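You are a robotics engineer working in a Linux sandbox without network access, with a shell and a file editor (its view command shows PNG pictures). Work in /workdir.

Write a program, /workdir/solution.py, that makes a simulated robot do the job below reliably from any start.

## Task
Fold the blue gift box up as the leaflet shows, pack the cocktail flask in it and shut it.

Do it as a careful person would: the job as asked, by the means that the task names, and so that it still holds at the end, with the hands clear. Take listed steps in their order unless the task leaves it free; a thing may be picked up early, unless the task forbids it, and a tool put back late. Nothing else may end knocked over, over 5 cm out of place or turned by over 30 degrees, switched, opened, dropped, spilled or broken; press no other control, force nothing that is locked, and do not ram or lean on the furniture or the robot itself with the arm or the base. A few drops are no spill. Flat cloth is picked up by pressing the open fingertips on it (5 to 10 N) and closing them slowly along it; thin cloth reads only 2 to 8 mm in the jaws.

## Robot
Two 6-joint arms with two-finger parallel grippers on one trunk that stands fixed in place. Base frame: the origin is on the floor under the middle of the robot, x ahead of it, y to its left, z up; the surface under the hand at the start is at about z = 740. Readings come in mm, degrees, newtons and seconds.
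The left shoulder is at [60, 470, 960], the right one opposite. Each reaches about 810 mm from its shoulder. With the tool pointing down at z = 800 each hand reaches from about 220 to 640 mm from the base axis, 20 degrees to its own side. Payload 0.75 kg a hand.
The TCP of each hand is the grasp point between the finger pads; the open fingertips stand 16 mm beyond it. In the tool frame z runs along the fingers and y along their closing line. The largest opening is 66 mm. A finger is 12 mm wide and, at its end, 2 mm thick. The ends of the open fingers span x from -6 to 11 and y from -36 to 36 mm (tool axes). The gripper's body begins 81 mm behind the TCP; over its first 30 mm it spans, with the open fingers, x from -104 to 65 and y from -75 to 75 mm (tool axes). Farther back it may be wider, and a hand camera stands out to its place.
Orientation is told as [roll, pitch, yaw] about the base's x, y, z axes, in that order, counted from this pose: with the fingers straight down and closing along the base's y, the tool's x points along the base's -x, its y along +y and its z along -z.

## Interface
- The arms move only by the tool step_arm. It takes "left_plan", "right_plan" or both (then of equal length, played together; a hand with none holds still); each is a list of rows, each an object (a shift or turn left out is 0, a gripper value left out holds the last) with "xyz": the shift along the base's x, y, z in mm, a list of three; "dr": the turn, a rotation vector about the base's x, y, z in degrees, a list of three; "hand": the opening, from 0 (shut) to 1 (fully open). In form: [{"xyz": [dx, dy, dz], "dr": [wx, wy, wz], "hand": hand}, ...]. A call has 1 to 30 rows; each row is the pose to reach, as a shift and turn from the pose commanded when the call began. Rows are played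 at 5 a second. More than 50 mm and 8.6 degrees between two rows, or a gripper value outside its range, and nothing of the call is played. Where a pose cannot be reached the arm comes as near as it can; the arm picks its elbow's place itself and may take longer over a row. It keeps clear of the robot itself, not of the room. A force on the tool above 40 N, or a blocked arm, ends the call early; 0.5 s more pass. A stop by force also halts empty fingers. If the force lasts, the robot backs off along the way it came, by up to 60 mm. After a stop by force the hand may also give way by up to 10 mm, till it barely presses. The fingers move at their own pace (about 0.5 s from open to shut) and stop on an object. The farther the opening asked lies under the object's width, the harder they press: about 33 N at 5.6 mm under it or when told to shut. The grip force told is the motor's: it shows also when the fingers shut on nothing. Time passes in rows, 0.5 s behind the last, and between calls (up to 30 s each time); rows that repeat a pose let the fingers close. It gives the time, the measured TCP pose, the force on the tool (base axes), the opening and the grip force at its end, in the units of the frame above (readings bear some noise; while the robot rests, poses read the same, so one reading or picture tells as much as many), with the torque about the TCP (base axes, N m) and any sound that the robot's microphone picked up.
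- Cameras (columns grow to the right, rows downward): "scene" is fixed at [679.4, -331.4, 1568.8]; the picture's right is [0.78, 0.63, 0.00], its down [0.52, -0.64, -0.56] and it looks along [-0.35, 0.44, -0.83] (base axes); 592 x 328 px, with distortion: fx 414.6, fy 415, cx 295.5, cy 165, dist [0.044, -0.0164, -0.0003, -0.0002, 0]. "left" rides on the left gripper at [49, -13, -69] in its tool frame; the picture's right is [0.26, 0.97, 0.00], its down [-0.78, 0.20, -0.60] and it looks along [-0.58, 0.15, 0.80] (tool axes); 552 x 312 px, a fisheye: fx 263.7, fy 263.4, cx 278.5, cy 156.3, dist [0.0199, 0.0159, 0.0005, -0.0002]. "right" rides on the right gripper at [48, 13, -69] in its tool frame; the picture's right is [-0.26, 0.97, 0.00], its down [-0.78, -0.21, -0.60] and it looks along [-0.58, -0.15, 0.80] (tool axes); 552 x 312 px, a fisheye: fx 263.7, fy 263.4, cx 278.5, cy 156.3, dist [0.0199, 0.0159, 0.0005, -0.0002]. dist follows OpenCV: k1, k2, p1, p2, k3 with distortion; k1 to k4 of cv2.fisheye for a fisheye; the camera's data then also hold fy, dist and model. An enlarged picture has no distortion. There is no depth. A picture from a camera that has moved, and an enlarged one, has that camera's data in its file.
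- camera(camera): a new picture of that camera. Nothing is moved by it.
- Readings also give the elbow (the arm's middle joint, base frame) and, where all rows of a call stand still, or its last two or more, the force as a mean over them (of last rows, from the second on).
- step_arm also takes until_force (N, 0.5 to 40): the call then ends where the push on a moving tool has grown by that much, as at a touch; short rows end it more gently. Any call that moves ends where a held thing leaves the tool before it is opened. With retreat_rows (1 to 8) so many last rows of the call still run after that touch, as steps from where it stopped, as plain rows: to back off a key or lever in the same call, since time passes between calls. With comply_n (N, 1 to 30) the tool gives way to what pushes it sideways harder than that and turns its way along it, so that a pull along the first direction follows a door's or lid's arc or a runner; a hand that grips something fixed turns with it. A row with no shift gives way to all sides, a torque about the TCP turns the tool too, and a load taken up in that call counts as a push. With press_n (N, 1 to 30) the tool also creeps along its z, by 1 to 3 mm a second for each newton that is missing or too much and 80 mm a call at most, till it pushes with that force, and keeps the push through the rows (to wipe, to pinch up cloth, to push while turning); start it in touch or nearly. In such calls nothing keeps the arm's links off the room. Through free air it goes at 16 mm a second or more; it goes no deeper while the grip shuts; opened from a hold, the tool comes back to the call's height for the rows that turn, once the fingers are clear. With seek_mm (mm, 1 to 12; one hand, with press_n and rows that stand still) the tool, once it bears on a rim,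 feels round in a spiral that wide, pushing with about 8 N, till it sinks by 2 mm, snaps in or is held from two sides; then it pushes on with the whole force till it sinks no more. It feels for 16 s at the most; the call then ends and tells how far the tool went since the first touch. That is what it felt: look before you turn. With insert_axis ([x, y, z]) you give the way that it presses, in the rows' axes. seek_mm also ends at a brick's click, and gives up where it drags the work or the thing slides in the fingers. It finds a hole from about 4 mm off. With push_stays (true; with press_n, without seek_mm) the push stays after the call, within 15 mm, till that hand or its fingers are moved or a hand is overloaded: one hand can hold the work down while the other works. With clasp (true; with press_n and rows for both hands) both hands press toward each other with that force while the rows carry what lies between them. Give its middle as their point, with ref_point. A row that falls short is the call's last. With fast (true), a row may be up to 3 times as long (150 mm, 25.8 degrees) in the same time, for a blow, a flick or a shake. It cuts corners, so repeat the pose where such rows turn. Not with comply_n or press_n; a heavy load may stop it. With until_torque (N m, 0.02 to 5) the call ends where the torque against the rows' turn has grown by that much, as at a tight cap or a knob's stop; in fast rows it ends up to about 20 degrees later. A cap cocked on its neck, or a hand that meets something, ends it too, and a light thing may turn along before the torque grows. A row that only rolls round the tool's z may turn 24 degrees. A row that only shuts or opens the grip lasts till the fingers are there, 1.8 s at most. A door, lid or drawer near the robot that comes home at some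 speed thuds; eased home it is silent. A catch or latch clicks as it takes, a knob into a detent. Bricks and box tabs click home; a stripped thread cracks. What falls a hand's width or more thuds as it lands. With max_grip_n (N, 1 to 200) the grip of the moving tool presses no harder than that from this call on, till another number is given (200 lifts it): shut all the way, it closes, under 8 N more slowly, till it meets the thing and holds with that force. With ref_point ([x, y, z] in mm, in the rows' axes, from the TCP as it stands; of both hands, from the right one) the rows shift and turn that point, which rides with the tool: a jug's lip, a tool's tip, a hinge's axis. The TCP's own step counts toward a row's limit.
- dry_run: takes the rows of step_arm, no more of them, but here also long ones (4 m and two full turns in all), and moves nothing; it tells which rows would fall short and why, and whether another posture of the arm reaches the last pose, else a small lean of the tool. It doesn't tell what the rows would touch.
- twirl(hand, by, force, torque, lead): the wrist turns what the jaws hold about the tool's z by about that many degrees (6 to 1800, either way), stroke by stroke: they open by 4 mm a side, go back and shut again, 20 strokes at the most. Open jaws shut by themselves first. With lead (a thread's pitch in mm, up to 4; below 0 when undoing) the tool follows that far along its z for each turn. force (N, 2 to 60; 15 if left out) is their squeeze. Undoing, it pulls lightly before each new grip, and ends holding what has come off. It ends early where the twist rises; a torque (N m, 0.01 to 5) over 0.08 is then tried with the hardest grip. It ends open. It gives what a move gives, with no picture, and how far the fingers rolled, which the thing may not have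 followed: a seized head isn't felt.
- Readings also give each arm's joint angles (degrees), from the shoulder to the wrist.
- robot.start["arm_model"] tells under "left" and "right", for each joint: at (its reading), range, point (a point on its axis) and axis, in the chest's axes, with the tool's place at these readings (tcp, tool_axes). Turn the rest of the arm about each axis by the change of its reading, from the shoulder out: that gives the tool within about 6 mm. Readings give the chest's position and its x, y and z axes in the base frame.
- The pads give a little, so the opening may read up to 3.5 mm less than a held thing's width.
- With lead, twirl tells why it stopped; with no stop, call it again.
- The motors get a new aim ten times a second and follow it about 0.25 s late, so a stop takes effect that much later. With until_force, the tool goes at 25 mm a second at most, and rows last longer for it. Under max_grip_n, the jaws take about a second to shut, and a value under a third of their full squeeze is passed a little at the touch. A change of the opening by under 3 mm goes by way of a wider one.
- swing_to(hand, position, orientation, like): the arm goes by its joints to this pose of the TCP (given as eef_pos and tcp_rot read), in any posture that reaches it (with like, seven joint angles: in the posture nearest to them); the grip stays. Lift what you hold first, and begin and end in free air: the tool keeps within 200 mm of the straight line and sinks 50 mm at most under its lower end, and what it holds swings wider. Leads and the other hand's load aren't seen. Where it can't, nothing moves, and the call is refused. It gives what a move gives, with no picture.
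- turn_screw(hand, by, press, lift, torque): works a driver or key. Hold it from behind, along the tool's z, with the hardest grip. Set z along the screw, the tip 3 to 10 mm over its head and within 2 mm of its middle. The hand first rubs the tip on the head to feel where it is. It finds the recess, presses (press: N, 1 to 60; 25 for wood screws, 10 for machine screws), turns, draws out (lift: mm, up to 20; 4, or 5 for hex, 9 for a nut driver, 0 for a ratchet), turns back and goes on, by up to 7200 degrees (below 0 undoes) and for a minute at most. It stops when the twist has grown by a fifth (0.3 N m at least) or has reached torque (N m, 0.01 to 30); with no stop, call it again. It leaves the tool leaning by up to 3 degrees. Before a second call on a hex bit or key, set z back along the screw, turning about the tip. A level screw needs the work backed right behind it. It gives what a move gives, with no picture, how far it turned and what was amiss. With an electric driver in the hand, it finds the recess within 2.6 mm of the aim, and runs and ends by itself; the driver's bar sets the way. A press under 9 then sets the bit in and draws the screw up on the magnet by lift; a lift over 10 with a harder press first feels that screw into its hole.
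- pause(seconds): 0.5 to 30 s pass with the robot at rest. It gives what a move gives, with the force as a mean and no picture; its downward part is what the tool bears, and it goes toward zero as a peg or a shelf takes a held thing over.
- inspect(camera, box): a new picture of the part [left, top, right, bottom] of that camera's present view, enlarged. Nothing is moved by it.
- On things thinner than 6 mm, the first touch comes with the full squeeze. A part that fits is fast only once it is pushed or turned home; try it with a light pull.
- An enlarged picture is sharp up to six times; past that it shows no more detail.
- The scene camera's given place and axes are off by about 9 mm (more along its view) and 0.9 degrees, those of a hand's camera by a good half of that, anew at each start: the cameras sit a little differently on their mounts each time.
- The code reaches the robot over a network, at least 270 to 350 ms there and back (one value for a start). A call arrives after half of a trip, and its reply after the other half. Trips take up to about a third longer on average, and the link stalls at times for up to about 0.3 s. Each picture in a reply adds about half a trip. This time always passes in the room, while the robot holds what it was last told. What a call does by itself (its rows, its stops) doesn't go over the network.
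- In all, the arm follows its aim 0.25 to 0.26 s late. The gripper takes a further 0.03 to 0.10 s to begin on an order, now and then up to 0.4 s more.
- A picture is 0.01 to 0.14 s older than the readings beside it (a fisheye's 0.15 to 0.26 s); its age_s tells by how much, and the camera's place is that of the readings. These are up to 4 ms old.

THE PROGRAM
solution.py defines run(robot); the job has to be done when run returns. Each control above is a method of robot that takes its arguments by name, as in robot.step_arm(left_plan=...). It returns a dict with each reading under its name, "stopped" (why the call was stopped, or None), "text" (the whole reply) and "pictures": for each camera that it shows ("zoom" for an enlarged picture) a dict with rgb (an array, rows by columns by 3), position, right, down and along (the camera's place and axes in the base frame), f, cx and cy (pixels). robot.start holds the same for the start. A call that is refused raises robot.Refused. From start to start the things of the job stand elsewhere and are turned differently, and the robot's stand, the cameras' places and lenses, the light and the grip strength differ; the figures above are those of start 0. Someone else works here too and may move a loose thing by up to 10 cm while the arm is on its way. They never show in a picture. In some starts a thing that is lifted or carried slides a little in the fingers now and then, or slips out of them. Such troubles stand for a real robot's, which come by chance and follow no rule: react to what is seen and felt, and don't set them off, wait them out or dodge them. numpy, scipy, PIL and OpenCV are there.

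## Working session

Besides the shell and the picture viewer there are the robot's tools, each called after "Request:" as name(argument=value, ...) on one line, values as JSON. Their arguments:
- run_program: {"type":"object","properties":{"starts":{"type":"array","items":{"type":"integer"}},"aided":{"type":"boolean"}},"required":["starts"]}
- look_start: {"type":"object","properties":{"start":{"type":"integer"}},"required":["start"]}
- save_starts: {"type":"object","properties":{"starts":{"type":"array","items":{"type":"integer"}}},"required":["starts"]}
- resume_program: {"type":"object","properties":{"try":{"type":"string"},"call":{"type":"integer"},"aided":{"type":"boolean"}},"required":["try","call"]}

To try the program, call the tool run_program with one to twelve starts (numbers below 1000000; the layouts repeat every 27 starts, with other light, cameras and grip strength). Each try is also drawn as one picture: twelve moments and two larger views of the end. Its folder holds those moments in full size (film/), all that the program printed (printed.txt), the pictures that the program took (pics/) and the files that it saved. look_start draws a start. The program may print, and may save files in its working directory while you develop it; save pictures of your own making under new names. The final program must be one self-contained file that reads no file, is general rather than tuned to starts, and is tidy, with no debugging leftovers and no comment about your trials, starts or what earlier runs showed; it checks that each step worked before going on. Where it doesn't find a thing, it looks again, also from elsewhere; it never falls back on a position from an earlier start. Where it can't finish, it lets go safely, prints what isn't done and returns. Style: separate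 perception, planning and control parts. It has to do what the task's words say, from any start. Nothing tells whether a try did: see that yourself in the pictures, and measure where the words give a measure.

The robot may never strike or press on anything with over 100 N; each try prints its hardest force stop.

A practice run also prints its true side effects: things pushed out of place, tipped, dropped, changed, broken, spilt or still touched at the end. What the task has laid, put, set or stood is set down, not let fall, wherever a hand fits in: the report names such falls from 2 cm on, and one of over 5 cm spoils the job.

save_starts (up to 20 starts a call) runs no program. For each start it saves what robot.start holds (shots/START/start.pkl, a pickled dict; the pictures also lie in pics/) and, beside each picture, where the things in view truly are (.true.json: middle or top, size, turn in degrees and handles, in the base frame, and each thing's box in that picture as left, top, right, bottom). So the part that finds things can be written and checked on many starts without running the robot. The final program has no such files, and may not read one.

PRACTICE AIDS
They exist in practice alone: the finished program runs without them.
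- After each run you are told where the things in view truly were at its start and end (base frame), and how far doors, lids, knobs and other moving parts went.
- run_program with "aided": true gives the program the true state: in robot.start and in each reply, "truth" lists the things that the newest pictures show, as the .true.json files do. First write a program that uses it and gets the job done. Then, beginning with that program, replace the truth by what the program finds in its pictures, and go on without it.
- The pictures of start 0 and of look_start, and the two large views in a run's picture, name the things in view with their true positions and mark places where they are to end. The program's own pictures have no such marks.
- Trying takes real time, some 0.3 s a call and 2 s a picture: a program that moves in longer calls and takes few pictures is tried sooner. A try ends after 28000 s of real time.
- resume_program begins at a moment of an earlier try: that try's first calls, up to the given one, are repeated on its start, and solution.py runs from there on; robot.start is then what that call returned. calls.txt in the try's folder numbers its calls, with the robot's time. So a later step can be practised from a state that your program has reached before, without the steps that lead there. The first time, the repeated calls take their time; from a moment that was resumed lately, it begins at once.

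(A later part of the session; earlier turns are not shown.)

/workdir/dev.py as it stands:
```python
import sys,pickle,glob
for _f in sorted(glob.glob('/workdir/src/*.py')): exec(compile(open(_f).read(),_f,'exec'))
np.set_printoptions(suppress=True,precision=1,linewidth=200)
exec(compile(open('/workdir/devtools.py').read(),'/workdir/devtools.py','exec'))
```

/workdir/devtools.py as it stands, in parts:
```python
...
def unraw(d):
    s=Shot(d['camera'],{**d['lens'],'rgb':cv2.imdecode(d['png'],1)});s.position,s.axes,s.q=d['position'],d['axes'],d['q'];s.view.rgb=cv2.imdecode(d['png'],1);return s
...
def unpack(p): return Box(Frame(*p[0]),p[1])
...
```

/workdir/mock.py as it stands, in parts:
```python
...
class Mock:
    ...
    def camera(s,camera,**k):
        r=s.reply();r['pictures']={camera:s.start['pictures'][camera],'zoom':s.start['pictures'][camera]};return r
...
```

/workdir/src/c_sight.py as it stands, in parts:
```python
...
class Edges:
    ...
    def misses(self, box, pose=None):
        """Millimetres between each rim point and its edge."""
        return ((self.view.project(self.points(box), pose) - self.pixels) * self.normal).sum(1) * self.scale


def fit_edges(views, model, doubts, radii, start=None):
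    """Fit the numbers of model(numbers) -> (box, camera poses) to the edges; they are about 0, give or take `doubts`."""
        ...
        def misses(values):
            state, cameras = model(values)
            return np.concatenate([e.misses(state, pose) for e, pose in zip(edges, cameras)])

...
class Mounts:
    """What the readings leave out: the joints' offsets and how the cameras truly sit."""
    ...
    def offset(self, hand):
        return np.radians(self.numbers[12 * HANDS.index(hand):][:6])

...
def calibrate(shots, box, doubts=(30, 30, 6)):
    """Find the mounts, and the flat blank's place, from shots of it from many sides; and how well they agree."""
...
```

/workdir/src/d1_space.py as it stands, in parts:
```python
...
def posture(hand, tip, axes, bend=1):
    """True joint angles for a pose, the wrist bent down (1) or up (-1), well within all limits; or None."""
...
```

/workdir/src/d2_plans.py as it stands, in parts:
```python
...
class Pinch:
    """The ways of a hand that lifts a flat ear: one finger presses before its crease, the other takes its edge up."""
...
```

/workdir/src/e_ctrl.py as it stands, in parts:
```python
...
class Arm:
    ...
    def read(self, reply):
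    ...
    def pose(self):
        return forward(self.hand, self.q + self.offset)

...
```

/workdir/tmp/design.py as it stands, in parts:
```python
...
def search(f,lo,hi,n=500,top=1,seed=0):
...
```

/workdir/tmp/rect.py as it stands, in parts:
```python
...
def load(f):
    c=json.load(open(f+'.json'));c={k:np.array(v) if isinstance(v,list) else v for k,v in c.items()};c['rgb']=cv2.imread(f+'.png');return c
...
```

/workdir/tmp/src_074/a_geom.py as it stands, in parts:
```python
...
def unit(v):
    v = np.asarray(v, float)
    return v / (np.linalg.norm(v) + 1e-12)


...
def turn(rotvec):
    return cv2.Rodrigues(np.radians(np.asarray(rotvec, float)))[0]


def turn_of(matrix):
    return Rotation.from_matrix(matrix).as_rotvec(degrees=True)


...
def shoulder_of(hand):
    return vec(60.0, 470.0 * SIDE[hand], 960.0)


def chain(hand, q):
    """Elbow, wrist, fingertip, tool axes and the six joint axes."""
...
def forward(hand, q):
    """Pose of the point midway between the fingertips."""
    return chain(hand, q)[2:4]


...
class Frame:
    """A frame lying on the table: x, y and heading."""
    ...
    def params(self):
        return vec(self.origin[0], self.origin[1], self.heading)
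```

```bash
cd /workdir; for s in 9 0 4 16 10 25; do echo "S$s"; grep -h "places\|touch.*g66\|touch.*g42\|slid to\|^==.*wall" runs/074_start$s/log.txt | sed 's/array//g' | cut -c1-130; done
```

```text
S9
40 places [([322.,  95.,   4.]), ([445.,  77., -15.]), ([410.,  95.,  -3.]), ([405.,  70.,   0.]), ([400.,  85.,   0.]), ([410.,  
== raise_wall_back call 60 t=134
== raise_wall_front call 103 t=238
115 slid to [445.  77. -15.] l [  9. 187.   1.] e[-0.4  0.1  0.2] 0.1 F[-6.  1.  0.] g65.8 bw=76 lbe=-29 x=413 y=86 h=-22 
132 slid to [445.  77. -15.] l [  2. 188.   3.] e[0.3 0.1 0.2] 0.1 F[ 1. -0.  1.] g65.8 x=435 y=78 h=-17 
S0
38 places [([332.,  95.,   4.]), ([445.,  77., -15.]), ([410.,  95.,  -3.]), ([405.,  70.,   0.]), ([400.,  85.,   0.]), ([410.,  
== raise_wall_back call 58 t=136
65 touch l [  0. 185.   4.] e[ 0.3 -0.8 -0.5] 0.3 F[ 0. -1.  4.] g66.0 
69 slid to [332.  95.   4.] l [ -1. 178.   4.] e[ 0.2 -0.5  0.1] 0.2 F[ 2. -1.  0.] g66.0 x=337 y=101 h=6 
== raise_wall_front call 117 t=265
129 slid to [445.  77. -15.] l [  4. 184.   2.] e[0.  0.4 0.1] 0.1 F[-1. -1. -0.] g65.8 lbe=-28 bw=74 x=424 y=87 h=-21 
146 slid to [445.  77. -15.] l [  1. 183.   3.] e[-0.5  0.   0.3] 0.2 F[ 5. -0. -0.] g65.8 x=429 y=85 
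162 slid to [445.  77. -15.] l [ -3. 184.   2.] e[-0.2 -0.3  0. ] 0.2 F[ 2. -0.  2.] g66.0 x=444 y=77 h=-16 
S4
40 places [([312.,  95.,   4.]), ([445.,  92., -15.]), ([410.,  95.,  -3.]), ([405.,  70.,  -5.]), ([400.,  85.,   0.]), ([400.,  
== raise_wall_back call 76 t=166
87 slid to [312.   95.1   4. ] l [  -7. -187.    8.] e[-3.8 -0.3  0.3] 0.4 F[-2.  3.  6.] g65.9 x=300 y=95 h=15 
102 slid to [312.  95.   4.] l [  -3. -183.    8.] e[-0.3  0.1  0.4] 0.3 F[-4. 13.  5.] g65.9 
== raise_wall_front call 167 t=350
178 slid to [445.  92. -15.] r [  -1. -181.    4.] e[-0.3 -0.   0.1] 0.2 F[2. 1. 5.] g65.9 lbe=-28 bw=72 x=399 y=94 h=-1 
195 slid to [445.  92. -15.] l [  0. 189.   6.] e[ 0.1 -0.1  0.4] 0.3 F[-1. -0.  4.] g65.9 lbe=-26 x=442 y=87 h=-16 
S16
40 places [([322.,  95.,   4.]), ([445.,  77., -15.]), ([410.,  95.,  -3.]), ([405.,  70.,   0.]), ([400.,  85.,   0.]), ([410.,  
== raise_wall_back call 61 t=152
== raise_wall_front call 104 t=258
116 slid to [445.  77. -15.] l [ -1. 186.   3.] e[-0.1 -0.   0.1] 0.2 F[-1.  1.  0.] g65.6 lbe=-26 bw=73 x=440 y=79 h=-17 
S10
38 places [([322.,  95.,   4.]), ([445.,  77., -15.]), ([400.,  95.,  -3.]), ([405.,  70.,   0.]), ([400.,  85.,   0.]), ([410.,  
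== raise_wall_back call 75 t=158
81 touch l [   4. -188.    6.] e[ 3.9 -2.   2.1] 0.8 F[ 1.  2. 10.] g66.0 
85 slid to [321.  103.1   9.3] l [  -0. -194.    7.] e[-4.8 -0.4 -0.2] 0.3 F[  3. -12.   5.] g66.0 x=293 y=104 h=19 
98 touch l [77. 81.  3.] e[ 0.2  1.2 -0.6] 0.4 F[ 1. -0.  8.] g42.0 
102 slid to [322.  95.   4.] l [79. 80.  4.] e[0.2 0.1 0.2] 0.3 F[-0.  1.  7.] g42.5 x=324 y=92 h=6 
== raise_wall_front call 202 t=413
214 slid to [445.  77. -15.] l [  3. 190.   3.] e[ 0.4  0.2 -0. ] 0.3 F[5. 0. 4.] g66.0 lbe=-30 bw=74 x=431 y=85 h=-19 
S25
40 places [([322.,  95.,   4.]), ([445.,  62., -15.]), ([390.,  80.,   2.]), ([405.,  70.,   0.]), ([400.,  85.,   0.]), ([410.,  
== raise_wall_back call 93 t=199
104 slid to [322.  95.   4.] l [ 31. 174.   5.] e[-0.6 -0.2  0.4] 0.4 F[-0. -1.  4.] g65.5 x=362 y=112 h=28 
117 touch l [ -1. 187.   5.] e[-1.   1.3  1.3] 0.7 F[-0.  2. 17.] g66.0 
121 slid to [322.  95.   4.] l [  0. 187.   6.] e[-0.1  0.   0.1] 0.1 F[-2.  3.  6.] g65.5 x=354 y=104 h=20 
138 slid to [322.  95.   4.] l [  4. 186.   5.] e[ 1.3 -0.4  0.5] 0.4 F[ 3. -1.  8.] g65.9 x=324 y=94 h=6 
== raise_wall_front call 242 t=499
250 touch l [  1. 186.   5.] e[1.8 0.2 1.1] 0.4 F[ 2. -1.  8.] g66.0 lbe=-30 low=-4 liw=2 
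254 slid to [445.  62. -15.] l [  2. 187.   5.] e[ 0.  -0.3  0.5] 0.1 F[-1.  0.  5.] g64.6 lbe=-16 bw=61 low=-2 x=435 y=59 h=-17 
353 slid to [445.  62. -15.] l [ -2. 191.   5.] e[-1.   1.8  0.5] 0.7 F[-6.  2.  2.] g65.9 lbe=-20 x=468 y=63 h=-9 
```

View /workdir/runs/074_start5/film.png

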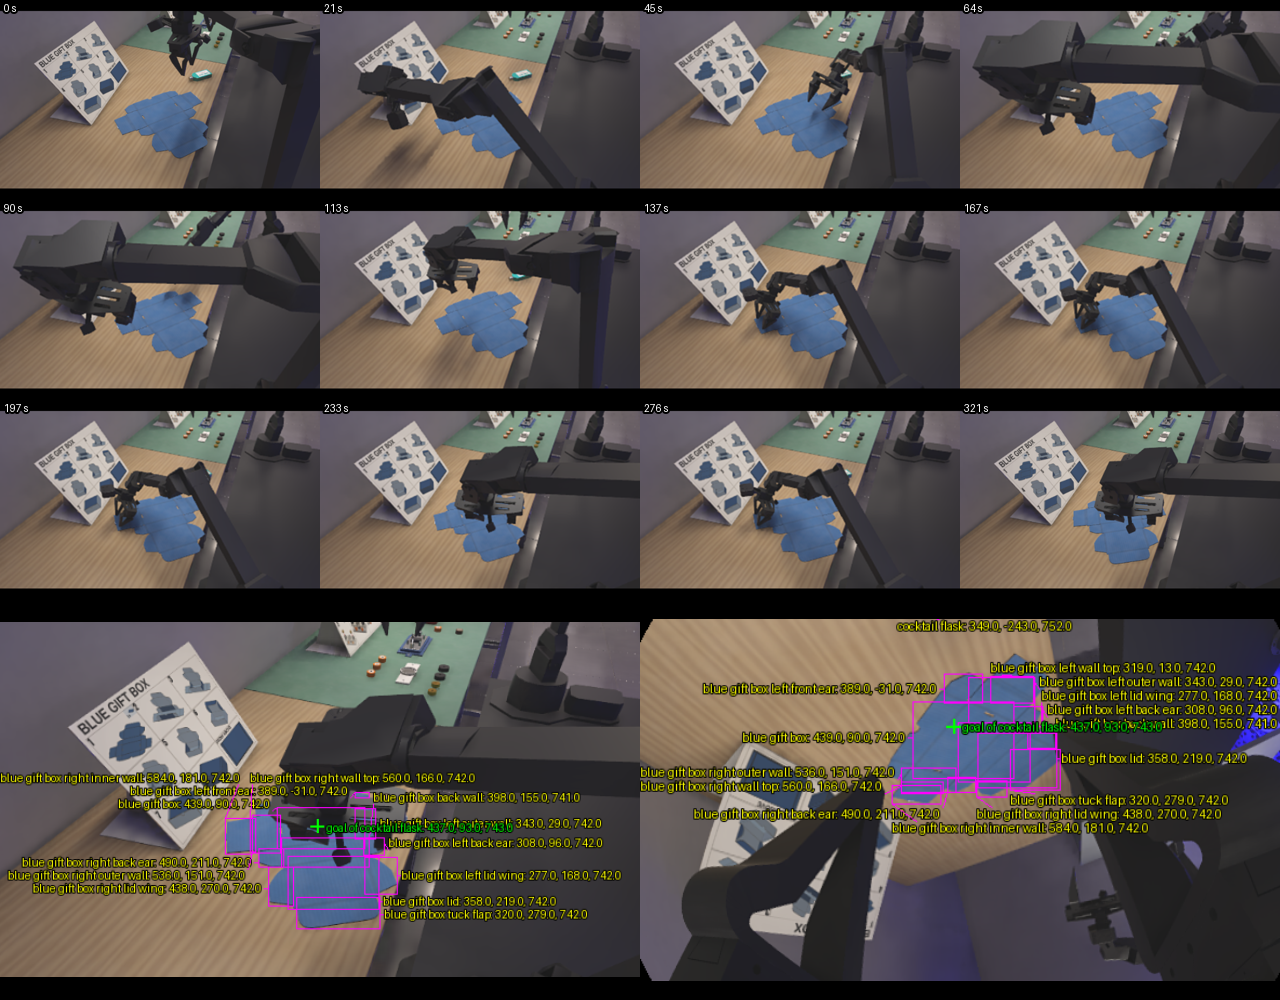

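```bash
cd /workdir; for s in 9 0 4 16 10 25; do echo "S$s"; grep -h "touch.*g0\|shut -\|shut .* l .*g[56]" runs/074_start$s/log.txt | cut -c1-100 | head -9; done; sed -n '/== raise_wall_front/,$p' runs/074_start10/log.txt | grep -A14 -m1 "'front',) room" | cut -c1-130
```

```text
S9
69 shut -11.5 l [ 72. 102.  -1.] e[-0.3  1.  -2.1] 0.3 F[-1. -0. 21.] g59.1 
87 touch r [-16. -36.   4.] e[-1.1 -0.8 -0.1] 1.3 F[-5. -4. 26.] g0.0 
146 shut -12.1 l [-72. 102.  -1.] e[-0.5  0.4 -2.1] 0.4 F[-6.  1. 22.] g59.1 
165 touch r [  5. -36.   5.] e[4.9 0.  1.5] 1.6 F[ 1.  4. 22.] g0.0 
S0
83 shut -10.9 l [ 72. 102.   1.] e[-0.1  1.4 -0.8] 0.5 F[-0. -1. 20.] g58.6 
101 touch r [-15. -33.   4.] e[0.3 1.  0.1] 0.9 F[ 3.  4. 23.] g0.0 
176 shut -13.8 l [-74. 101.   1.] e[-2.6 -0.2 -0.9] 0.5 F[-6.  1. 22.] g61.2 lbe=-30 
194 touch r [  0. -35.   5.] e[-0.1 -0.3  1.2] 0.3 F[ 3.  7. 26.] g0.0 bw=77 
S4
116 shut -15.3 l [ 72. 102.   4.] e[ 0.1 -0.   3. ] 0.7 F[-2.  4. 26.] g64.5 
133 shut -15.3 l [ 73. 102.   4.] e[ 0.9 -0.1  2.6] 0.5 F[-1. -0. 28.] g64.3 
151 touch r [-17. -34.   4.] e[-2.   0.6 -0.4] 1.8 F[-2.  0. 26.] g0.0 
209 shut -16.2 l [-70. 101.   4.] e[ 2.  -0.8  2.7] 0.8 F[ 2. -2. 29.] g64.8 low=0 
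227 touch r [  4. -36.   5.] e[ 4.  -0.8  1.5] 1.5 F[ 7. 17. 26.] g0.0 bw=77 
S16
70 shut -12.5 l [ 73. 102.   2.] e[1.  0.5 0.6] 0.4 F[-2.  1. 23.] g60.0 
88 touch r [-14. -36.   4.] e[ 0.5 -0.7 -0.2] 0.5 F[-2. -0. 24.] g0.0 
130 shut -12.7 l [-72. 102.   2.] e[-1.4  0.4  0.7] 0.7 F[ 1. -2. 25.] g60.0 lbe=-29 x=438 
148 touch r [ -0. -36.   4.] e[-0.1 -1.3 -0.1] 0.5 F[ 1.  4. 24.] g0.0 bw=77 
S10
116 shut -13.7 l [ 74. 101.   2.] e[ 1.8 -0.1  0.9] 1.0 F[-4.  1. 24.] g61.2 
133 shut -13.2 l [ 73. 102.   2.] e[ 0.9 -0.1  0.7] 1.0 F[-4.  1. 25.] g60.2 
150 shut -12.8 l [ 73. 101.   3.] e[0.4 0.4 1.1] 1.0 F[-3.  1. 23.] g60.5 
168 shut -13.7 l [ 73. 101.   2.] e[ 0.8 -0.2  0.7] 0.9 F[-2.  2. 26.] g60.8 
186 touch r [-15. -36.   5.] e[ 0.1 -0.5  0.6] 0.4 F[ 2.  3. 24.] g0.0 
228 shut -13.5 l [-70. 102.   2.] e[ 1.6 -0.   1. ] 1.0 F[-2. -0. 26.] g60.8 
245 shut -13.8 l [-72. 101.   2.] e[-0.2 -0.4  0.8] 1.0 F[-4. -1. 28.] g60.8 
262 shut -13.4 l [-71. 102.   2.] e[ 0.4 -0.   1. ] 1.1 F[-2. -2. 25.] g60.8 
279 shut -12.9 l [-71. 102.   2.] e[0.7 0.2 0.9] 0.8 F[-2. -1. 25.] g60.2 
S25
152 shut -14.8 l [ 73. 102.   4.] e[ 1.1 -0.3  3. ] 0.8 F[-3.  2. 26.] g63.0 
169 shut -15.2 l [ 71. 102.   5.] e[ 0.4 -0.5  3.2] 0.9 F[-3. -0. 27.] g63.4 
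186 touch r [-16. -36.   3.] e[-1.2 -1.  -1. ] 0.4 F[ 5.  7. 22.] g0.0 
208 shut -15.1 l [ 72. 102.   4.] e[ 0.6 -0.9  2.7] 0.6 F[-2.  0. 26.] g62.4 x=335 
226 touch r [-16. -36.   3.] e[-0.9 -1.3 -0.8] 0.5 F[ 4.  4. 22.] g0.0 
268 shut -14.8 l [-71. 101.   5.] e[ 0.1 -0.4  3.1] 1.0 F[-4.  1. 28.] g62.9 fw=2 
284 shut -15.4 l [-71. 101.   5.] e[ 0.6 -0.7  3.4] 1.0 F[-3.  0. 28.] g63.4 
301 shut -15.2 l [-71. 101.   4.] e[ 1.  -0.8  3.1] 1.1 F[-2.  0. 29.] g62.8 
317 shut -15.8 l [-71. 101.   5.] e[ 0.4 -1.1  3.3] 1.3 F[-3. -1. 27.] g63.4 
219 ('front',) room -0  
223 LOOK slr [0.9 0.4 0. ]  0.2s  
224 start l [-70. 103.  64.] e[ 1.8  0.4 -0.2] 0.2 F[-7.  3.  1.] g65.8 
225 near l [-73. 102.  20.] e[-0.6  0.  -0. ] 0.2 F[ 1. -1.  3.] g65.8 
226 near l [-71. 103.   4.] e[ 0.6  0.2 -0.8] 0.2 F[ 2. -1.  4.] g65.8 
228 shut -13.5 l [-70. 102.   2.] e[ 1.6 -0.   1. ] 1.0 F[-2. -0. 26.] g60.8 
229 tilt 3 l [-70. 102.   5.] e[1.3 0.1 0.4] 0.9 F[-6.  2. 28.] g60.5 lfe=7 
230 tilt 10 l [-70. 100.   8.] e[ 1.5 -1.3  0.2] 0.7 F[-6.  3. 26.] g57.5 lfe=0 
231 tilt 18 l [-70.  90.  10.] e[ 0.5 -5.8 -2. ] 0.5 F[ 0. -1. 22.] g39.8 y=88 
236 LOOK slr [ 0.4 -0.2 -0. ] lfe+1 0.2s  y=80 
236 ('front',) room 2  
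240 LOOK slr [0.8 0.5 0. ]  0.1s  
241 start l [-71. 102.  64.] e[ 1.4 -0.7 -0.6] 0.3 F[-5.  1.  2.] g66.0 
242 near l [-73. 102.  20.] e[-0.9 -0.6 -0.2] 0.3 F[ 2. -1.  3.] g66.0 
243 near l [-71. 103.   6.] e[0.7 0.4 0.5] 0.3 F[-3.  1.  2.] g66.0 
```

```bash
cd /workdir; cat > tmp/c1.py <<'E'
exec(open('/workdir/dev.py').read())
for run in sys.argv[1:]:
    d=pickle.load(open('/workdir/runs/%s/cal.pkl'%run,'rb'));shots=[unraw(s) for s in d['shots']];T=unpack(d['true'])
    m,b,ag=calibrate(shots,T,(.1,.1,.05));print(run,m.numbers[:12],m.numbers[12:24])
    out=[]
    for s in shots:
        if s.camera=='scene': continue
        p0,R0=m.pose(s)
        def model(n): return T,[(p0+n[:3],turn(n[3:])@R0)]
        n,sd,e=fit_edges([s.view],model,vec(10,10,10,3,3,3),(5,3,2,1.5))
        r0=e[0].misses(T,(p0,R0));r1=e[0].misses(T,model(n)[1][0])
        out.append((s.camera,s.q,n,sd,np.median(abs(r0)),np.median(abs(r1)),len(r0)))
        if len(sys.argv)==2: print(s.camera[0],np.degrees(s.q).round(),n,sd[:3],'%.2f %.2f'%out[-1][4:6],len(r0))
    print('  rms',np.sqrt(np.mean([o[2]**2 for o in out],0)),np.mean([o[4:6] for o in out],0).round(2).tolist())
E
OMP_NUM_THREADS=1 python3 tmp/c1.py 074_start5
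```

```text
074_start5 [ 1.4 -0.4 -0.4 -2.4  2.6  6.4 -3.2 -1.6 13.8 -0.1 -0.1  0.2] [ 1.4  0.5 -0.6 -3.6 -0.1  1.3  5.7  0.9 -9.3 -0.1  0.4  0. ]
l [  6.  -2.  96. -26.  92.  88.] [ 4.6  3.3 -2.9 -0.6  0.6 -0.2] [1.7 0.8 1.3] 0.88 0.37 229
r [ 21.   3.  90.  26.  81. -63.] [-1.9 -0.9 -0.5  0.1 -0.1 -0.2] [1.5 0.7 1.9] 0.38 0.30 240
l [  -8.   43.   61.  -45.   88. -114.] [ 7.9 -0.6 -3.5 -0.2  1.1 -0.5] [1.1 0.9 1.3] 1.76 0.21 152
l [ -3.  20. 118. -72.  56. -99.] [ 6.1  1.7 -3.5 -0.6  0.9 -0.6] [0.9 0.4 0.8] 1.19 0.20 190
l [-69.  41.  56.   9. 100. -66.] [ 1.7 -0.3  0.1  0.3  0.2 -0.2] [0.6 0.9 0.7] 0.47 0.16 216
l [ -27.    6.  144. -120.   33.   19.] [ 3.9  2.8 -0.4 -0.6  0.8 -0.6] [0.8 1.  0.6] 1.16 0.27 154
l [ -9.  48.  70. -41. 100.  24.] [ 5.9 -0.5 -1.1 -0.2  1.  -0.5] [0.8 0.4 0.8] 1.02 0.20 208
l [-66.  47.  68.  36.  98.  36.] [ 1.3 -0.3 -0.1  0.1  0.2 -0.3] [0.8 1.4 0.7] 0.66 0.17 143
l [-69.  27.  85.  43.  65. 143.] [ 3.   0.8 -0.5  0.   0.3 -0.2] [0.8 1.3 0.6] 0.92 0.21 176
r [  42.   42.   60.   25.   52. -146.] [ 1.8  0.5 -0.  -0.1  0.4  0. ] [1.1 1.3 1. ] 0.38 0.18 151
r [  75.   39.   57.  -39.   62. -122.] [ 0.9  2.3 -0.  -0.3  0.1 -0.2] [1.3 1.6 0.8] 0.36 0.24 195
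r [ 71.  43.  49. -37.  74. -88.] [ 1.9  0.6  0.6 -0.1  0.3 -0.2] [1.1 1.5 0.5] 0.42 0.20 235
r [ 53.  28. 112. 137.  26. -23.] [-0.9  1.2  0.7 -0.2 -0.1 -0.2] [0.8 0.8 0.7] 0.41 0.15 155
r [37. 52. 50. 52. 78. 18.] [ 0.6  1.6  1.1 -0.3  0.  -0.2] [0.9 0.9 0.7] 0.62 0.13 202
r [69. 29. 75.  4. 56. 60.] [-1.4  2.9  0.1 -0.3 -0.1 -0.1] [0.7 1.1 0.8] 0.41 0.26 214
r [ 44.  34.  98. 110.  26.  73.] [ 1.1  1.4  0.7 -0.2  0.2  0.1] [1.2 1.  0.9] 0.23 0.17 155
  rms [3.5 1.7 1.5 0.3 0.5 0.3] [0.7, 0.21]
```

```bash
cd /workdir; cat > tmp/c2.py <<'E'
exec(open('/workdir/dev.py').read())
for run in sys.argv[1:]:
    d=pickle.load(open('/workdir/runs/%s/cal.pkl'%run,'rb'));shots=[unraw(s) for s in d['shots']];T=unpack(d['true'])
    m,b,ag=calibrate(shots,T,(.1,.1,.05));out=[]
    for s in shots:
        if s.camera=='scene': continue
        p0,R0=m.pose(s)
        def model(n): return T,[(p0+n[:3],turn(n[3:])@R0)]
        n,sd,e=fit_edges([s.view],model,vec(30,30,30,9,9,9),(5,3,2,1.5,1.2))
        p,Rr=model(n)[1][0];f=lambda v:e[0].misses(T,(p+v[:3],turn(v[3:])@Rr));r=f(np.zeros(6));J=np.stack([(f(v*.01)-r)/.01 for v in np.eye(6)],1)
        w=1/(1+(r/.4)**2);out.append(dict(hand=s.camera,q=s.q,pos=s.position,axes=s.axes,p=p,R=Rr,H=J.T@(w[:,None]*J),n=len(r)))
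    pickle.dump((m.numbers,T.frame.params(),out),open('/workdir/tmp/pose_%s.pkl'%run,'wb'))
E
export OMP_NUM_THREADS=1; (python3 tmp/c2.py 074_start{9,0,5,14} & python3 tmp/c2.py 074_start{4,16,10,25}; wait)
cat > tmp/c3.py <<'E'
exec(open('/workdir/dev.py').read())
D=[pickle.load(open(f,'rb')) for f in sorted(glob.glob('/workdir/tmp/pose_*.pkl'))]
for d in D:
    for o in d[2]: o['L']=np.linalg.cholesky(o['H']/o['n']+1e-9*np.eye(6)).T;a=Arm(o['hand']);o['sag']=np.degrees(a.sag(o['q']))
EX={'none':0,'flex':4,'play':4,'scale':6,'base':6,'len':3,'cos':6,'sin':6,'mount':0,'box':3}
def pose(o,x,ex,B):
    q=o['q']+np.radians(x[:6]);k=12;base=np.zeros(6);ln=np.zeros(3);bx=np.zeros(3)
    for e in ex:
        v=x[k:k+EX[e]];k+=EX[e]
        if e=='flex': q=q+np.radians(np.r_[0,v*o['sag'][1:5],0])
        if e=='play': q=q+np.radians(np.r_[0,v*np.tanh(o['sag'][1:5]*8),0])
        if e=='scale': q=q+np.radians(v*(o['q']-vec(0,.5,1.4,0,1.2,0)))
        if e=='cos': q=q+np.radians(v*np.cos(o['q']))
        if e=='sin': q=q+np.radians(v*np.sin(o['q']))
        if e=='base': base=v*(3,3,3,.5,.5,.5)
        if e=='len': ln=v*3
        if e=='box': bx=v*(1,1,.3)
    el,wr,tip,ax,_=chain(o['hand'],q);sh=shoulder_of(o['hand']);tip=tip+ln[0]*unit(el-sh)+ln[1]*unit(wr-el)
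    p,Rr=tip+ax@(o['pos']+x[6:9]),ax@turn(x[9:12])@o['axes'];T=turn(base[3:]);p,Rr=sh+base[:3]+T@(p-sh),T@Rr
    T=turn((0,0,bx[2]));c=vec(B[0],B[1],740);return c+vec(bx[0],bx[1],0)+T@(p-c),T@Rr
def fit(os_,ex,B):
    n=12+sum(EX[e] for e in ex);pr=np.r_[2,2,2,4,4,4,10,10,10,.6,.6,.6,np.ones(n-12)]
    def res(x): return np.concatenate([o['L']@np.r_[p-o['p'],turn_of(Rr@o['R'].T)] for o in os_ for p,Rr in [pose(o,x,ex,B)]]+[.1*x/pr])
    r=least_squares(res,np.zeros(n));return r.x,np.sqrt((r.fun[:-n]**2).sum()/len(os_))
if __name__=='__main__':
  for ex in [[],['box'],['box','flex'],['box','play'],['box','scale'],['box','base'],['box','len'],['box','cos'],['box','sin']]:
    r=[fit([o for o in d[2] if o['hand']==h],ex,d[1]) for d in D for h in HANDS];X=np.array([a[0] for a in r])
    np.set_printoptions(precision=2);print(ex,'%.2f'%np.mean([a[1] for a in r]),np.array([a[1] for a in r]).round(1));print('     mean',X[:,15:].mean(0),'sd',X[:,15:].std(0))
E
python3 tmp/c3.py
```

```text
[] 0.63 [0.6 0.5 0.7 0.4 0.8 0.5 0.4 0.4 0.9 0.6 0.7 0.4 1.1 0.4 1.  0.6]
     mean [] sd []
['box'] 0.39 [0.3 0.3 0.4 0.3 0.4 0.4 0.4 0.2 0.4 0.4 0.5 0.4 0.5 0.4 0.5 0.5]
     mean [] sd []
['box', 'flex'] 0.33 [0.3 0.3 0.3 0.3 0.3 0.4 0.4 0.2 0.3 0.3 0.4 0.3 0.3 0.3 0.3 0.4]
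     mean [ 0.1  -0.12  0.08  0.22] sd [0.24 0.5  0.2  0.63]
['box', 'play'] 0.35 [0.3 0.3 0.3 0.3 0.4 0.4 0.4 0.2 0.4 0.3 0.4 0.3 0.5 0.4 0.4 0.4]
     mean [-0.    0.07  0.01  0.04] sd [0.07 0.45 0.07 0.14]
['box', 'scale'] 0.32 [0.3 0.3 0.2 0.2 0.4 0.4 0.4 0.2 0.4 0.3 0.4 0.3 0.5 0.3 0.4 0.3]
     mean [ 0.15  0.19  0.14 -0.02  0.02  0.  ] sd [0.14 0.25 0.23 0.07 0.09 0.03]
['box', 'base'] 0.27 [0.3 0.2 0.3 0.2 0.2 0.3 0.3 0.2 0.2 0.2 0.3 0.3 0.3 0.3 0.4 0.2]
     mean [-0.14  0.02 -0.23  0.21  0.11  0.01] sd [0.89 0.8  0.57 0.66 0.48 0.12]
['box', 'len'] 0.36 [0.3 0.3 0.3 0.2 0.4 0.4 0.4 0.2 0.4 0.4 0.4 0.3 0.5 0.3 0.4 0.4]
     mean [0.04 0.1  0.  ] sd [0.46 0.49 0.  ]
['box', 'cos'] 0.33 [0.3 0.3 0.2 0.2 0.4 0.3 0.4 0.2 0.3 0.3 0.5 0.3 0.5 0.3 0.4 0.4]
     mean [-0.08 -0.24 -0.08  0.02  0.04  0.02] sd [0.21 0.41 0.19 0.09 0.09 0.1 ]
['box', 'sin'] 0.32 [0.3 0.2 0.2 0.3 0.3 0.4 0.4 0.2 0.3 0.3 0.4 0.3 0.5 0.3 0.4 0.4]
     mean [ 0.05 -0.01 -0.16  0.03 -0.14 -0.01] sd [0.24 0.14 0.3  0.11 0.23 0.05]
```

```bash
cd /workdir; cat > tmp/c4.py <<'E'
exec(open('/workdir/tmp/c3.py').read().split("if __name__")[0])
np.set_printoptions(precision=2);N=[f[-11:-4] for f in sorted(glob.glob('/workdir/tmp/pose_*.pkl'))]
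for ex in [['base'],['base','flex'],['base','len'],['base','scale'],['base','play'],['base','len','flex'],['flex','len']]:
    r=[fit([o for o in d[2] if o['hand']==h],ex,d[1]) for d in D for h in HANDS];X=np.array([a[0] for a in r])
    print(ex,'%.2f'%np.mean([a[1] for a in r]),np.array([a[1] for a in r]).round(1));print('     mean',X[:,12:].mean(0),'\n     sd',X[:,12:].std(0))
    if ex==['base']:
        for i,x in enumerate(X): print(N[i//2],HANDS[i%2][0],x[:6].round(1),x[6:9].round(1),x[9:12].round(1),(x[12:]*(3,3,3,.5,.5,.5)).round(1))
E
OMP_NUM_THREADS=1 python3 tmp/c4.py
```

```text
['base'] 0.27 [0.3 0.2 0.3 0.2 0.2 0.3 0.3 0.2 0.2 0.2 0.3 0.3 0.3 0.3 0.4 0.2]
     mean [-0.16  0.04 -0.23  0.21  0.11  0.  ] 
     sd [1.29 0.91 0.57 0.66 0.48 0.12]
_start0 l [ 0.4  0.2 -0.1 -1.2 -0.8 -1.8] [-7.6 -2.1 -3.8] [ 0.4  0.3 -0.1] [-3.5  1.6  0.5 -0.1 -0.1  0. ]
_start0 r [ 1.   0.   0.1 -3.3  0.5  0.5] [ 4.5  1.  -2.7] [-0.1 -0.1  0.1] [ 2.2  4.1 -1.9  0.1 -0.   0.1]
start10 l [-1.3  0.1  0.   4.3 -1.6  1.1] [-1.4  3.6  2.4] [-0.3  0.7  0. ] [-5.4 -2.2  1.5  0.2 -0.  -0.1]
start10 r [ 0.7  0.1  0.  -2.6  0.3 -0.6] [ 1.4  0.9 -3.3] [-0.5 -0.3  0. ] [-0.6  2.8 -4.1  0.2 -0.3  0. ]
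start14 l [ 1.1 -0.2  0.1 -3.5 -1.7  0.7] [ 5.2 -0.9  2.7] [-0.7 -0.3 -0. ] [-5.2  2.7  2.4 -0.3  0.4  0.1]
start14 r [-1.4 -0.3 -0.1  4.1  1.3 -0.6] [ 0.3 -3.4  4.2] [ 0.  -0.5  0.1] [ 0.8 -3.8 -1.8  0.3  0.2 -0.1]
start16 l [-0.1  0.  -0.3  0.3  0.3 -1. ] [ 3.6  1.7 -9.4] [-0.2  0.2 -0.1] [-0.9  0.8  0.1 -0.3  0.2 -0. ]
start16 r [ 0.6  0.4 -0.2 -1.4 -0.7  3.6] [3.  6.7 5.3] [-0.2  0.   0.2] [-2.9 -0.1 -0.1  0.  -0.3  0. ]
start25 l [-0.7  0.8 -0.6  2.8  2.3 -2.2] [ 7.2 -3.  -5.4] [-0.2 -0.2 -0. ] [ 4.6 -3.  -0.   0.3 -0.4 -0. ]
start25 r [-1.2  0.1 -0.1  3.7 -0.7  2.8] [ 0.2 -3.6 -0.6] [0.1 0.1 0.1] [-4.5 -2.9 -1.4  0.5 -0.1 -0.1]
_start4 l [-0.2 -0.5 -0.1  1.2  2.  -0.8] [-4.6 -7.8 -2.4] [-0.4 -0.5 -0. ] [ 5.7 -1.4  0.1  0.3  0.5 -0. ]
_start4 r [-0.5  0.2 -0.4  1.7  0.3 -2. ] [ 2.1 -3.7 -3.3] [-0.  -0.2 -0.1] [-0.  -1.3 -2.8  0.5  0.1 -0. ]
_start5 l [ 0.9 -0.1 -0.2 -2.4  2.7  6.3] [-2.7 -3.6 12. ] [-0.3 -0.2  0.1] [ 6.5  2.8 -1.4 -0.5  0.2  0.1]
_start5 r [ 0.9  0.2 -0.5 -3.6 -0.1  1.1] [ 6.3  1.  -9.3] [ 0.   0.3 -0. ] [-2.5  3.   0.7 -0.1  0.3  0.1]
_start9 l [ 1.3  0.  -0.3 -4.4 -0.8  1.9] [-1.5  4.2  3.4] [0.  0.1 0.1] [-5.2  3.3  0.2 -0.2  0.1  0.1]
_start9 r [-1.1  0.4 -0.9  3.4  2.4 -0.3] [ 2.5 -1.6 -1.6] [-0.2  0.5  0.1] [ 3.2 -4.3 -3.1  0.8  0.1 -0.1]
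['base', 'flex'] 0.23 [0.3 0.2 0.2 0.2 0.2 0.2 0.3 0.2 0.2 0.2 0.2 0.2 0.2 0.3 0.3 0.2]
     mean [-0.14  0.11 -0.33  0.32  0.17  0.   -0.04 -0.06  0.05  0.04] 
     sd [1.33 0.88 0.63 0.71 0.6  0.12 0.19 0.49 0.24 0.43]
['base', 'len'] 0.24 [0.3 0.2 0.2 0.2 0.2 0.3 0.3 0.2 0.2 0.2 0.2 0.2 0.2 0.3 0.4 0.2]
     mean [-0.38 -0.21 -0.05  0.19  0.07  0.    0.15  0.19  0.  ] 
     sd [1.31 1.01 0.55 0.66 0.49 0.11 0.44 0.31 0.  ]
['base', 'scale'] 0.22 [0.3 0.2 0.2 0.2 0.2 0.2 0.3 0.2 0.2 0.2 0.2 0.2 0.3 0.3 0.3 0.2]
     mean [-0.11  0.08 -0.32  0.09  0.06 -0.    0.11  0.09  0.02 -0.03  0.01  0.01] 
     sd [1.27 0.94 0.6  0.69 0.49 0.12 0.12 0.21 0.17 0.08 0.09 0.03]
['base', 'play'] 0.25 [0.3 0.2 0.3 0.2 0.2 0.3 0.3 0.2 0.2 0.2 0.3 0.2 0.3 0.3 0.3 0.2]
     mean [-0.15  0.02 -0.25  0.23  0.12  0.01 -0.02  0.08 -0.    0.01] 
     sd [1.29 0.89 0.56 0.75 0.52 0.12 0.06 0.29 0.09 0.08]
['base', 'len', 'flex'] 0.21 [0.3 0.2 0.2 0.1 0.2 0.2 0.3 0.2 0.2 0.2 0.2 0.2 0.2 0.2 0.2 0.2]
     mean [-0.35 -0.16 -0.12  0.18  0.12  0.    0.22  0.36 -0.   -0.15 -0.14  0.01 -0.05] 
     sd [1.31 0.97 0.55 0.81 0.62 0.12 0.44 0.31 0.   0.22 0.54 0.28 0.37]
['flex', 'len'] 0.37 [0.4 0.2 0.4 0.2 0.4 0.4 0.4 0.3 0.4 0.4 0.4 0.3 0.4 0.4 0.4 0.5]
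     mean [-0.04 -0.08  0.05  0.18 -0.03  0.04  0.  ] 
     sd [0.32 0.65 0.2  0.73 0.61 0.67 0.  ]
```

```bash
cd /workdir; sed -n '/== fold_wings/,/== shut/p' runs/074_start9/log.txt | grep "wing\|held\|near\|off\|gripped" | cut -c1-120; echo; sed -n '/== fold_wings/,$p' runs/074_start16/log.txt | grep -v "^ \|Trace" | sed -n 5,24p | cut -c1-130
```

```text
== fold_wings call 404 t=781
410 near l [-13.  85.  30.] e[-0.9 -0.1  0.9] 0.3 F[-4.  6.  3.] g30.0 
411 gripped l [-12.  85.  30.] e[ 0.4 -0.9  0.7] 0.3 F[-4.  7.  2.] g8.4 y=51 
419 near r [  81. -101.   97.] e[-1.9  0.2 -0.4] 0.3 F[-11.  -5.   3.] g0.0 
420 wing r [  58. -105.   96.] e[ 5.1 -5.4 -2. ] 0.6 F[14.  5. -4.] g0.0 lwt=83 rlw=13 x=408 
421 wing r [  43. -102.   96.] e[-0.  -1.2 -1.7] 0.5 F[12.  3. -5.] g0.0 rlw=41 
422 wing r [ 29. -93.  97.] e[-2.8  2.9 -1.4] 0.7 F[11.  3. -5.] g0.0 rlw=66 
423 wing r [ 27. -86.  97.] e[ 1.5  0.1 -0.6] 0.4 F[11.  3. -5.] g0.0 rlw=79 
424 wing r [ 26. -76.  98.] e[ 2.1 -0.4  0. ] 0.3 F[ 9.  4. -6.] g0.0 l=2 rlw=96 
425 wing r [ 31. -66.  98.] e[ 3.5 -2.4  0. ] 0.5 F[-6. -9.  4.] g0.0 l=-1 rlw=117 
426 wing r [ 40. -58.  99.] e[ 5.5 -2.3  0.7] 0.6 F[-6. -5.  4.] g0.0 l=-3 rlw=141 
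427 wing r [ 48. -54.  97.] e[ 3.6 -3.9 -1.1] 0.5 F[-8. -6.  4.] g0.0 lwt=85 l=-5 rlw=157 x=410 
428 held r [ 47. -54.  97.] e[ 4.2 -3.8 -1. ] 0.7 F[-1. -0.  0.] g0.0 liw=95 rlw=152 
429 off r [   9. -134.  124.] e[ 0.7  0.1 -1.6] 0.3 F[ 8.  5. -6.] g0.0 rlw=88 
446 near r [-12. -86.  28.] e[-0.1 -1.2 -0.5] 0.4 F[ -6. -10.   4.] g30.0 
447 gripped r [-12. -85.  29.] e[ 0.4 -0.8 -0.4] 0.4 F[-7. -8.  3.] g8.4 
455 near l [81. 99. 98.] e[-1.3 -2.2 -0.1] 0.3 F[-6.  3.  2.] g0.0 llw=0 
456 wing l [ 58. 103.  98.] e[ 3.5  4.4 -0.4] 0.9 F[10. -2. -5.] g0.0 llw=20 x=406 h=7 
457 wing l [ 42. 100.  97.] e[-2.   0.4 -0.6] 0.8 F[ 9. -2. -5.] g0.0 llw=47 
458 wing l [31. 95. 98.] e[-2.2 -1.1 -0. ] 0.7 F[ 8. -2.  0.] g0.0 llw=64 
459 wing l [27. 86. 99.] e[ 0.6 -0.5  0.8] 0.5 F[ 6. -3. -5.] g0.0 llw=78 
460 wing l [26. 75. 99.] e[1.2 0.3 1.5] 0.5 F[ 6. -2.  1.] g0.0 l=2 llw=93 
461 wing l [ 31.  63. 100.] e[ 1.9 -0.6  1.6] 0.7 F[-6.  5.  5.] g0.0 l=-1 llw=115 
462 wing l [39. 54. 99.] e[ 2.2 -0.1  1.3] 0.4 F[-5.  6.  3.] g0.0 l=-3 llw=133 
463 wing l [47. 49. 99.] e[0.7 0.4 0.7] 0.7 F[-7.  6.  3.] g0.0 l=-5 llw=148 x=408 
464 held l [ 48.  49. 100.] e[3.6 0.5 1.8] 0.8 F[ 1. -3.  0.] g0.0 
465 off l [ 10. 130. 129.] e[-0.4 -0.1  0.4] 0.4 F[ 5. -5. -5.] g0.0 l=0 llw=86 h=5 

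387 near l [-12.  86.  29.] e[-0.1  1.  -0.1] 0.3 F[-4.  6.  3.] g30.0 
388 gripped l [-12.  85.  29.] e[ 0.6  0.6 -0.2] 0.3 F[-4.  7.  2.] g8.4 
391 carried l [-11.  85.  28.] e[-0.3 -0.3 -0.3] 0.6 F[ 2. -1. 19.] g8.4 x=409 
394 LOOK slr [ 3.3  0.1 -0.9] bw+3 l-2 0.1s  
394 (52, 180) room 5  
396 near r [  82. -101.   98.] e[-0.6  0.7  0.3] 0.3 F[-10.  -4.   3.] g0.0 
397 wing r [  59. -105.   96.] e[ 6.  -5.6 -2. ] 0.6 F[14.  5. -4.] g0.0 rlw=16 x=406 h=3 
398 wing r [  41. -100.   95.] e[-1.8  1.  -2.5] 0.7 F[11.  3. -5.] g0.0 rlw=50 
399 wing r [ 27. -94.  96.] e[-4.   2.3 -2. ] 0.9 F[9. 3. 0.] g0.0 rlw=66 
400 wing r [ 22. -87.  95.] e[-2.   0.2 -2.8] 0.3 F[8. 3. 0.] g0.0 lwt=82 rlw=75 
401 wing r [ 24. -78.  96.] e[ 0.9 -2.  -1.8] 0.2 F[9. 4. 0.] g0.0 rlw=89 y=56 
402 wing r [ 27. -65.  98.] e[ 0.3 -0.1 -0. ] 0.1 F[-7. -7.  3.] g0.0 rlw=108 
403 wing r [ 34. -58.  98.] e[ 1.2 -1.9 -0.4] 0.1 F[-7. -6.  2.] g0.0 l=-5 rlw=123 x=409 h=5 
404 wing r [ 44. -53.  97.] e[ 1.7 -2.3 -0.4] 0.4 F[-9. -6.  3.] g0.0 rlw=140 
405 held r [ 44. -55.  98.] e[ 3.4 -3.3  0.2] 0.7 F[ 0.  0. -1.] g0.0 x=411 
406 off r [   8. -135.  124.] e[ 0.8 -0.2 -1.3] 0.3 F[ 7.  4. -6.] g0.0 rlw=81 x=409 
410 LOOK slr [ 1.2 -0.5 -0.4] bw+3 l-2 rlw+19 0.3s  l=0 
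410 (52, 180) room 5  
412 near r [ 82. -98.  99.] e[-2.4  3.   0.6] 0.5 F[-10.  -5.   3.] g0.0 
413 wing r [ 41. -96.  94.] e[-7.1  4.9 -3.7] 1.5 F[12.  5. -5.] g0.0 
```

```bash
cd /workdir; for s in 9 16 0 4 10 25; do echo "S$s"; grep -h "shut -\|tilt " runs/074_start$s/log.txt | python3 -c "
import sys,re
o=''
for l in sys.stdin:
    g=re.search(r' g([\d.]+)',l).group(1);F=re.search(r'F\[(.*?)\]',l).group(1).split();e=re.search(r'e\[(.*?)\] (\S+)',l);a=re.search(r'l[fb]e=(-?\d+)',l);p=re.search(r'l \[(.*?)\]',l).group(1).split()
    if 'shut' in l: o+='\n%s x%s z%s r%s g%s F%s,%s |'%(l.split()[2],p[0],p[2],e.group(2),g,F[1],F[2])
    else: o+=' %s:g%s F%s %s;'%(l.split()[2],g,F[2].strip('.'),a.group(1) if a else '')
print(o[1:])"; done; sed -n '/== raise_wall_front/,$p' runs/074_start4/log.txt | grep -v "^ \|Trace" | tail -9 | cut -c1-200
```

```text
S9
-11.5 x72. z-1. r0.3 g59.1 F-0.,21. | 3:g58.8 F23 6; 10:g58.2 F24 15; 18:g57.4 F24 24; 28:g56.0 F24 36; 40:g52.6 F24 50; 42:g50.7 F27 ;
-12.1 x-72. z-1. r0.4 g59.1 F1.,22. | 3:g58.8 F29 7; 10:g58.2 F26 15; 18:g57.4 F25 24; 28:g56.0 F24 36; 40:g52.4 F24 49; 45:g49.3 F26 52;
S16
-12.5 x73. z2. r0.4 g60.0 F1.,23. | 3:g60.0 F26 6; 10:g59.2 F27 15; 18:g58.4 F27 25; 28:g56.8 F26 38; 40:g52.8 F25 51; 42:g52.0 F29 53;
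-12.7 x-72. z2. r0.7 g60.0 F-2.,25. | 3:g60.0 F31 7; 10:g59.2 F29 16; 18:g58.4 F28 26; 28:g56.8 F28 38; 40:g52.8 F27 50; 45:g51.2 F26 55;
S0
-10.9 x72. z1. r0.5 g58.6 F-1.,20. | 3:g58.4 F26 6; 10:g58.0 F24 14; 18:g57.0 F24 24; 28:g55.6 F25 36; 40:g52.4 F24 50; 42:g52.0 F25 52;
-13.8 x-74. z1. r0.5 g61.2 F1.,22. | 3:g61.0 F29 7; 10:g60.4 F29 16; 18:g59.6 F26 26; 28:g57.8 F25 38; 40:g54.8 F27 53; 45:g53.2 F28 58;
S4
-15.3 x72. z4. r0.7 g64.5 F4.,26. | 3:g64.3 F33 7; 10:g46.7 F25 0; 18:g38.6 F29 ;
-15.3 x73. z4. r0.5 g64.3 F-0.,28. | 3:g63.7 F32 8; 10:g63.2 F31 17; 18:g61.8 F30 28; 28:g59.9 F28 41; 40:g54.3 F26 55; 42:g53.5 F29 57;
-16.2 x-70. z4. r0.8 g64.8 F-2.,29. | 3:g64.5 F30 8; 10:g63.7 F27 17; 18:g62.4 F30 28; 28:g60.5 F28 41; 40:g54.5 F26 54; 45:g51.8 F28 58;
S10
-13.7 x74. z2. r1.0 g61.2 F1.,24. | 3:g61.0 F29 7; 10:g48.5 F23 0; 18:g39.2 F25 ;
-13.2 x73. z2. r1.0 g60.2 F1.,25. | 3:g60.0 F28 7; 10:g45.8 F22 0; 18:g38.8 F27 ;
-12.8 x73. z3. r1.0 g60.5 F1.,23. | 3:g60.0 F28 7; 10:g59.5 F28 15; 18:g41.5 F20 0; 28:g38.0 F28 ;
-13.7 x73. z2. r0.9 g60.8 F2.,26. | 3:g60.5 F30 8; 10:g60.0 F28 17; 18:g59.0 F28 27; 28:g57.2 F27 39; 40:g53.8 F26 53; 42:g52.8 F28 55;
-13.5 x-70. z2. r1.0 g60.8 F-0.,26. | 3:g60.5 F28 7; 10:g57.5 F26 0; 18:g39.8 F22 ;
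-13.8 x-72. z2. r1.0 g60.8 F-1.,28. | 3:g60.5 F30 7; 10:g47.5 F24 0; 18:g39.5 F29 ;
-13.4 x-71. z2. r1.1 g60.8 F-2.,25. | 3:g60.5 F29 6; 10:g42.5 F22 0; 18:g38.8 F27 ;
-12.9 x-71. z2. r0.8 g60.2 F-1.,25. | 3:g60.0 F30 7; 10:g46.8 F24 0; 18:g39.5 F26 ;
-13.7 x-71. z2. r0.8 g61.0 F-0.,27. | 3:g60.8 F30 7; 10:g44.5 F20 0; 18:g39.5 F28 ;
-13.2 x-70. z3. r1.3 g60.2 F0.,25. | 3:g60.0 F27 6; 10:g40.0 F21 1;
S25
-14.8 x73. z4. r0.8 g63.0 F2.,26. | 3:g62.6 F32 7; 10:g41.4 F26 1; 18:g37.2 F32 ;
-15.2 x71. z5. r0.9 g63.4 F-0.,27. | 3:g63.1 F32 8; 10:g62.3 F31 17; 18:g61.2 F30 28; 28:g59.2 F30 41; 40:g37.9 F17 16;
-15.1 x72. z4. r0.6 g62.4 F0.,26. | 3:g61.9 F32 16; 10:g61.0 F29 25; 18:g59.6 F30 35; 28:g57.4 F28 48; 40:g51.7 F28 62; 42:g51.0 F31 64;
-14.8 x-71. z5. r1.0 g62.9 F1.,28. | 3:g62.6 F33 8; 10:g40.8 F24 -22;
-15.4 x-71. z5. r1.0 g63.4 F0.,28. | 3:g62.9 F35 8; 10:g42.2 F25 0; 18:g37.4 F31 ;
-15.2 x-71. z4. r1.1 g62.8 F0.,29. | 3:g62.6 F32 6; 10:g40.7 F24 0;
-15.8 x-71. z5. r1.3 g63.4 F-1.,27. | 3:g63.0 F32 7; 10:g40.8 F23 0;
-15.9 x-72. z5. r1.1 g63.6 F-2.,28. | 3:g63.4 F31 8; 10:g43.7 F24 0; 18:g37.3 F30 -24;
-15.2 x-71. z5. r1.0 g63.0 F-1.,29. | 3:g62.8 F33 6; 10:g40.8 F24 -23;
227 touch r [  4. -36.   5.] e[ 4.  -0.8  1.5] 1.5 F[ 7. 17. 26.] g0.0 bw=77 
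227 ('front',) room 2  
231 near l [-99. 117.  32.] e[0.6 0.4 0.2] 0.2 F[-4.  1.  5.] g45.1 
232 near l [-97. 114.  27.] e[-0.4  0.8 -1.8] 0.1 F[-4.  1.  5.] g45.1 
233 in l [-89. 104.  20.] e[0.3 0.7 0.4] 0.2 F[-9.  4. 12.] g44.8 
234 gripped l [-87.  99.  19.] e[0. 0. 0.] 0.0 F[-1. -1.  3.] g1.9 lfe=48 stopped in row 4 (right hand): the force on the tool passed its limit at 40 N (the readings are from after the stop); the comm
<run_path>.Trouble: the left hand met something

END Trouble: the left hand met something
```

```bash
cd /workdir; cat > tmp/c5.py <<'E'
exec(open('/workdir/tmp/c3.py').read().split("if __name__")[0])
np.set_printoptions(precision=2);N=[f[-11:-4] for f in sorted(glob.glob('/workdir/tmp/pose_*.pkl'))]
for n,d in zip(N,D):
    x=fit([o for o in d[2] if o['hand']=='left'],['base'],d[1])[0];base=x[12:]*(3,3,3,.5,.5,.5);T=turn(base[3:]);sh=shoulder_of('left');s=n
    for wall,f in (('back',(322,95,4)),('front',(440,78,-16))):
        P=Pinch(Box(Frame(*f)),'left',wall);w=P.way(2,-14,2.5,61);q=posture('left',w.tip,w.axes)-Mounts(d[0]).offset('left')
        tip,ax=forward('left',q+np.radians(x[:6]));tip,ax=sh+base[:3]+T@(tip-sh),T@ax;F=Frame(*f)
        s+=' | %s dtip %s rot %s lean %.1f'%(wall,(tip-w.tip)@F.axes,turn_of(ax@w.axes.T)@F.axes,-np.degrees(np.arcsin(ax[:,1]@UP*P.roll)))
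    print(s)
E
OMP_NUM_THREADS=1 python3 tmp/c5.py
```

```text
_start0 | back dtip [-0.95  0.98  2.01] rot [-0.24 -0.3   0.  ] lean 2.2 | front dtip [-1.24  0.67  2.04] rot [-0.12 -0.37  0.  ] lean 2.1
start10 | back dtip [-1.01  0.73  0.56] rot [ 0.2  -0.18  0.11] lean 1.8 | front dtip [-1.22  0.51  0.53] rot [ 0.25 -0.1   0.11] lean 1.8
start14 | back dtip [-2.44  1.93  2.75] rot [-0.5  -0.08 -0.05] lean 2.5 | front dtip [-2.96  1.12  2.72] rot [-0.43 -0.25 -0.05] lean 2.4
start16 | back dtip [-0.41  0.2   0.57] rot [-0.32  0.12 -0.18] lean 2.3 | front dtip [-0.45  0.1   0.56] rot [-0.34 -0.   -0.18] lean 2.3
start25 | back dtip [ 1.58 -1.14 -2.64] rot [0.76 0.25 0.05] lean 1.2 | front dtip [ 1.88 -0.65 -2.68] rot [0.62 0.5  0.04] lean 1.4
_start4 | back dtip [ 1.7  -0.89 -2.26] rot [ 0.3   0.59 -0.18] lean 1.7 | front dtip [ 1.92 -0.34 -2.33] rot [ 0.08  0.66 -0.18] lean 1.9
_start5 | back dtip [ 1.44  0.03 -2.75] rot [-0.11  0.65 -0.34] lean 2.1 | front dtip [ 1.34  0.38 -2.81] rot [-0.33  0.58 -0.34] lean 2.3
_start9 | back dtip [-1.42  1.3   3.31] rot [-0.56 -0.54  0.08] lean 2.6 | front dtip [-1.79  0.84  3.38] rot [-0.33 -0.7   0.09] lean 2.3
```

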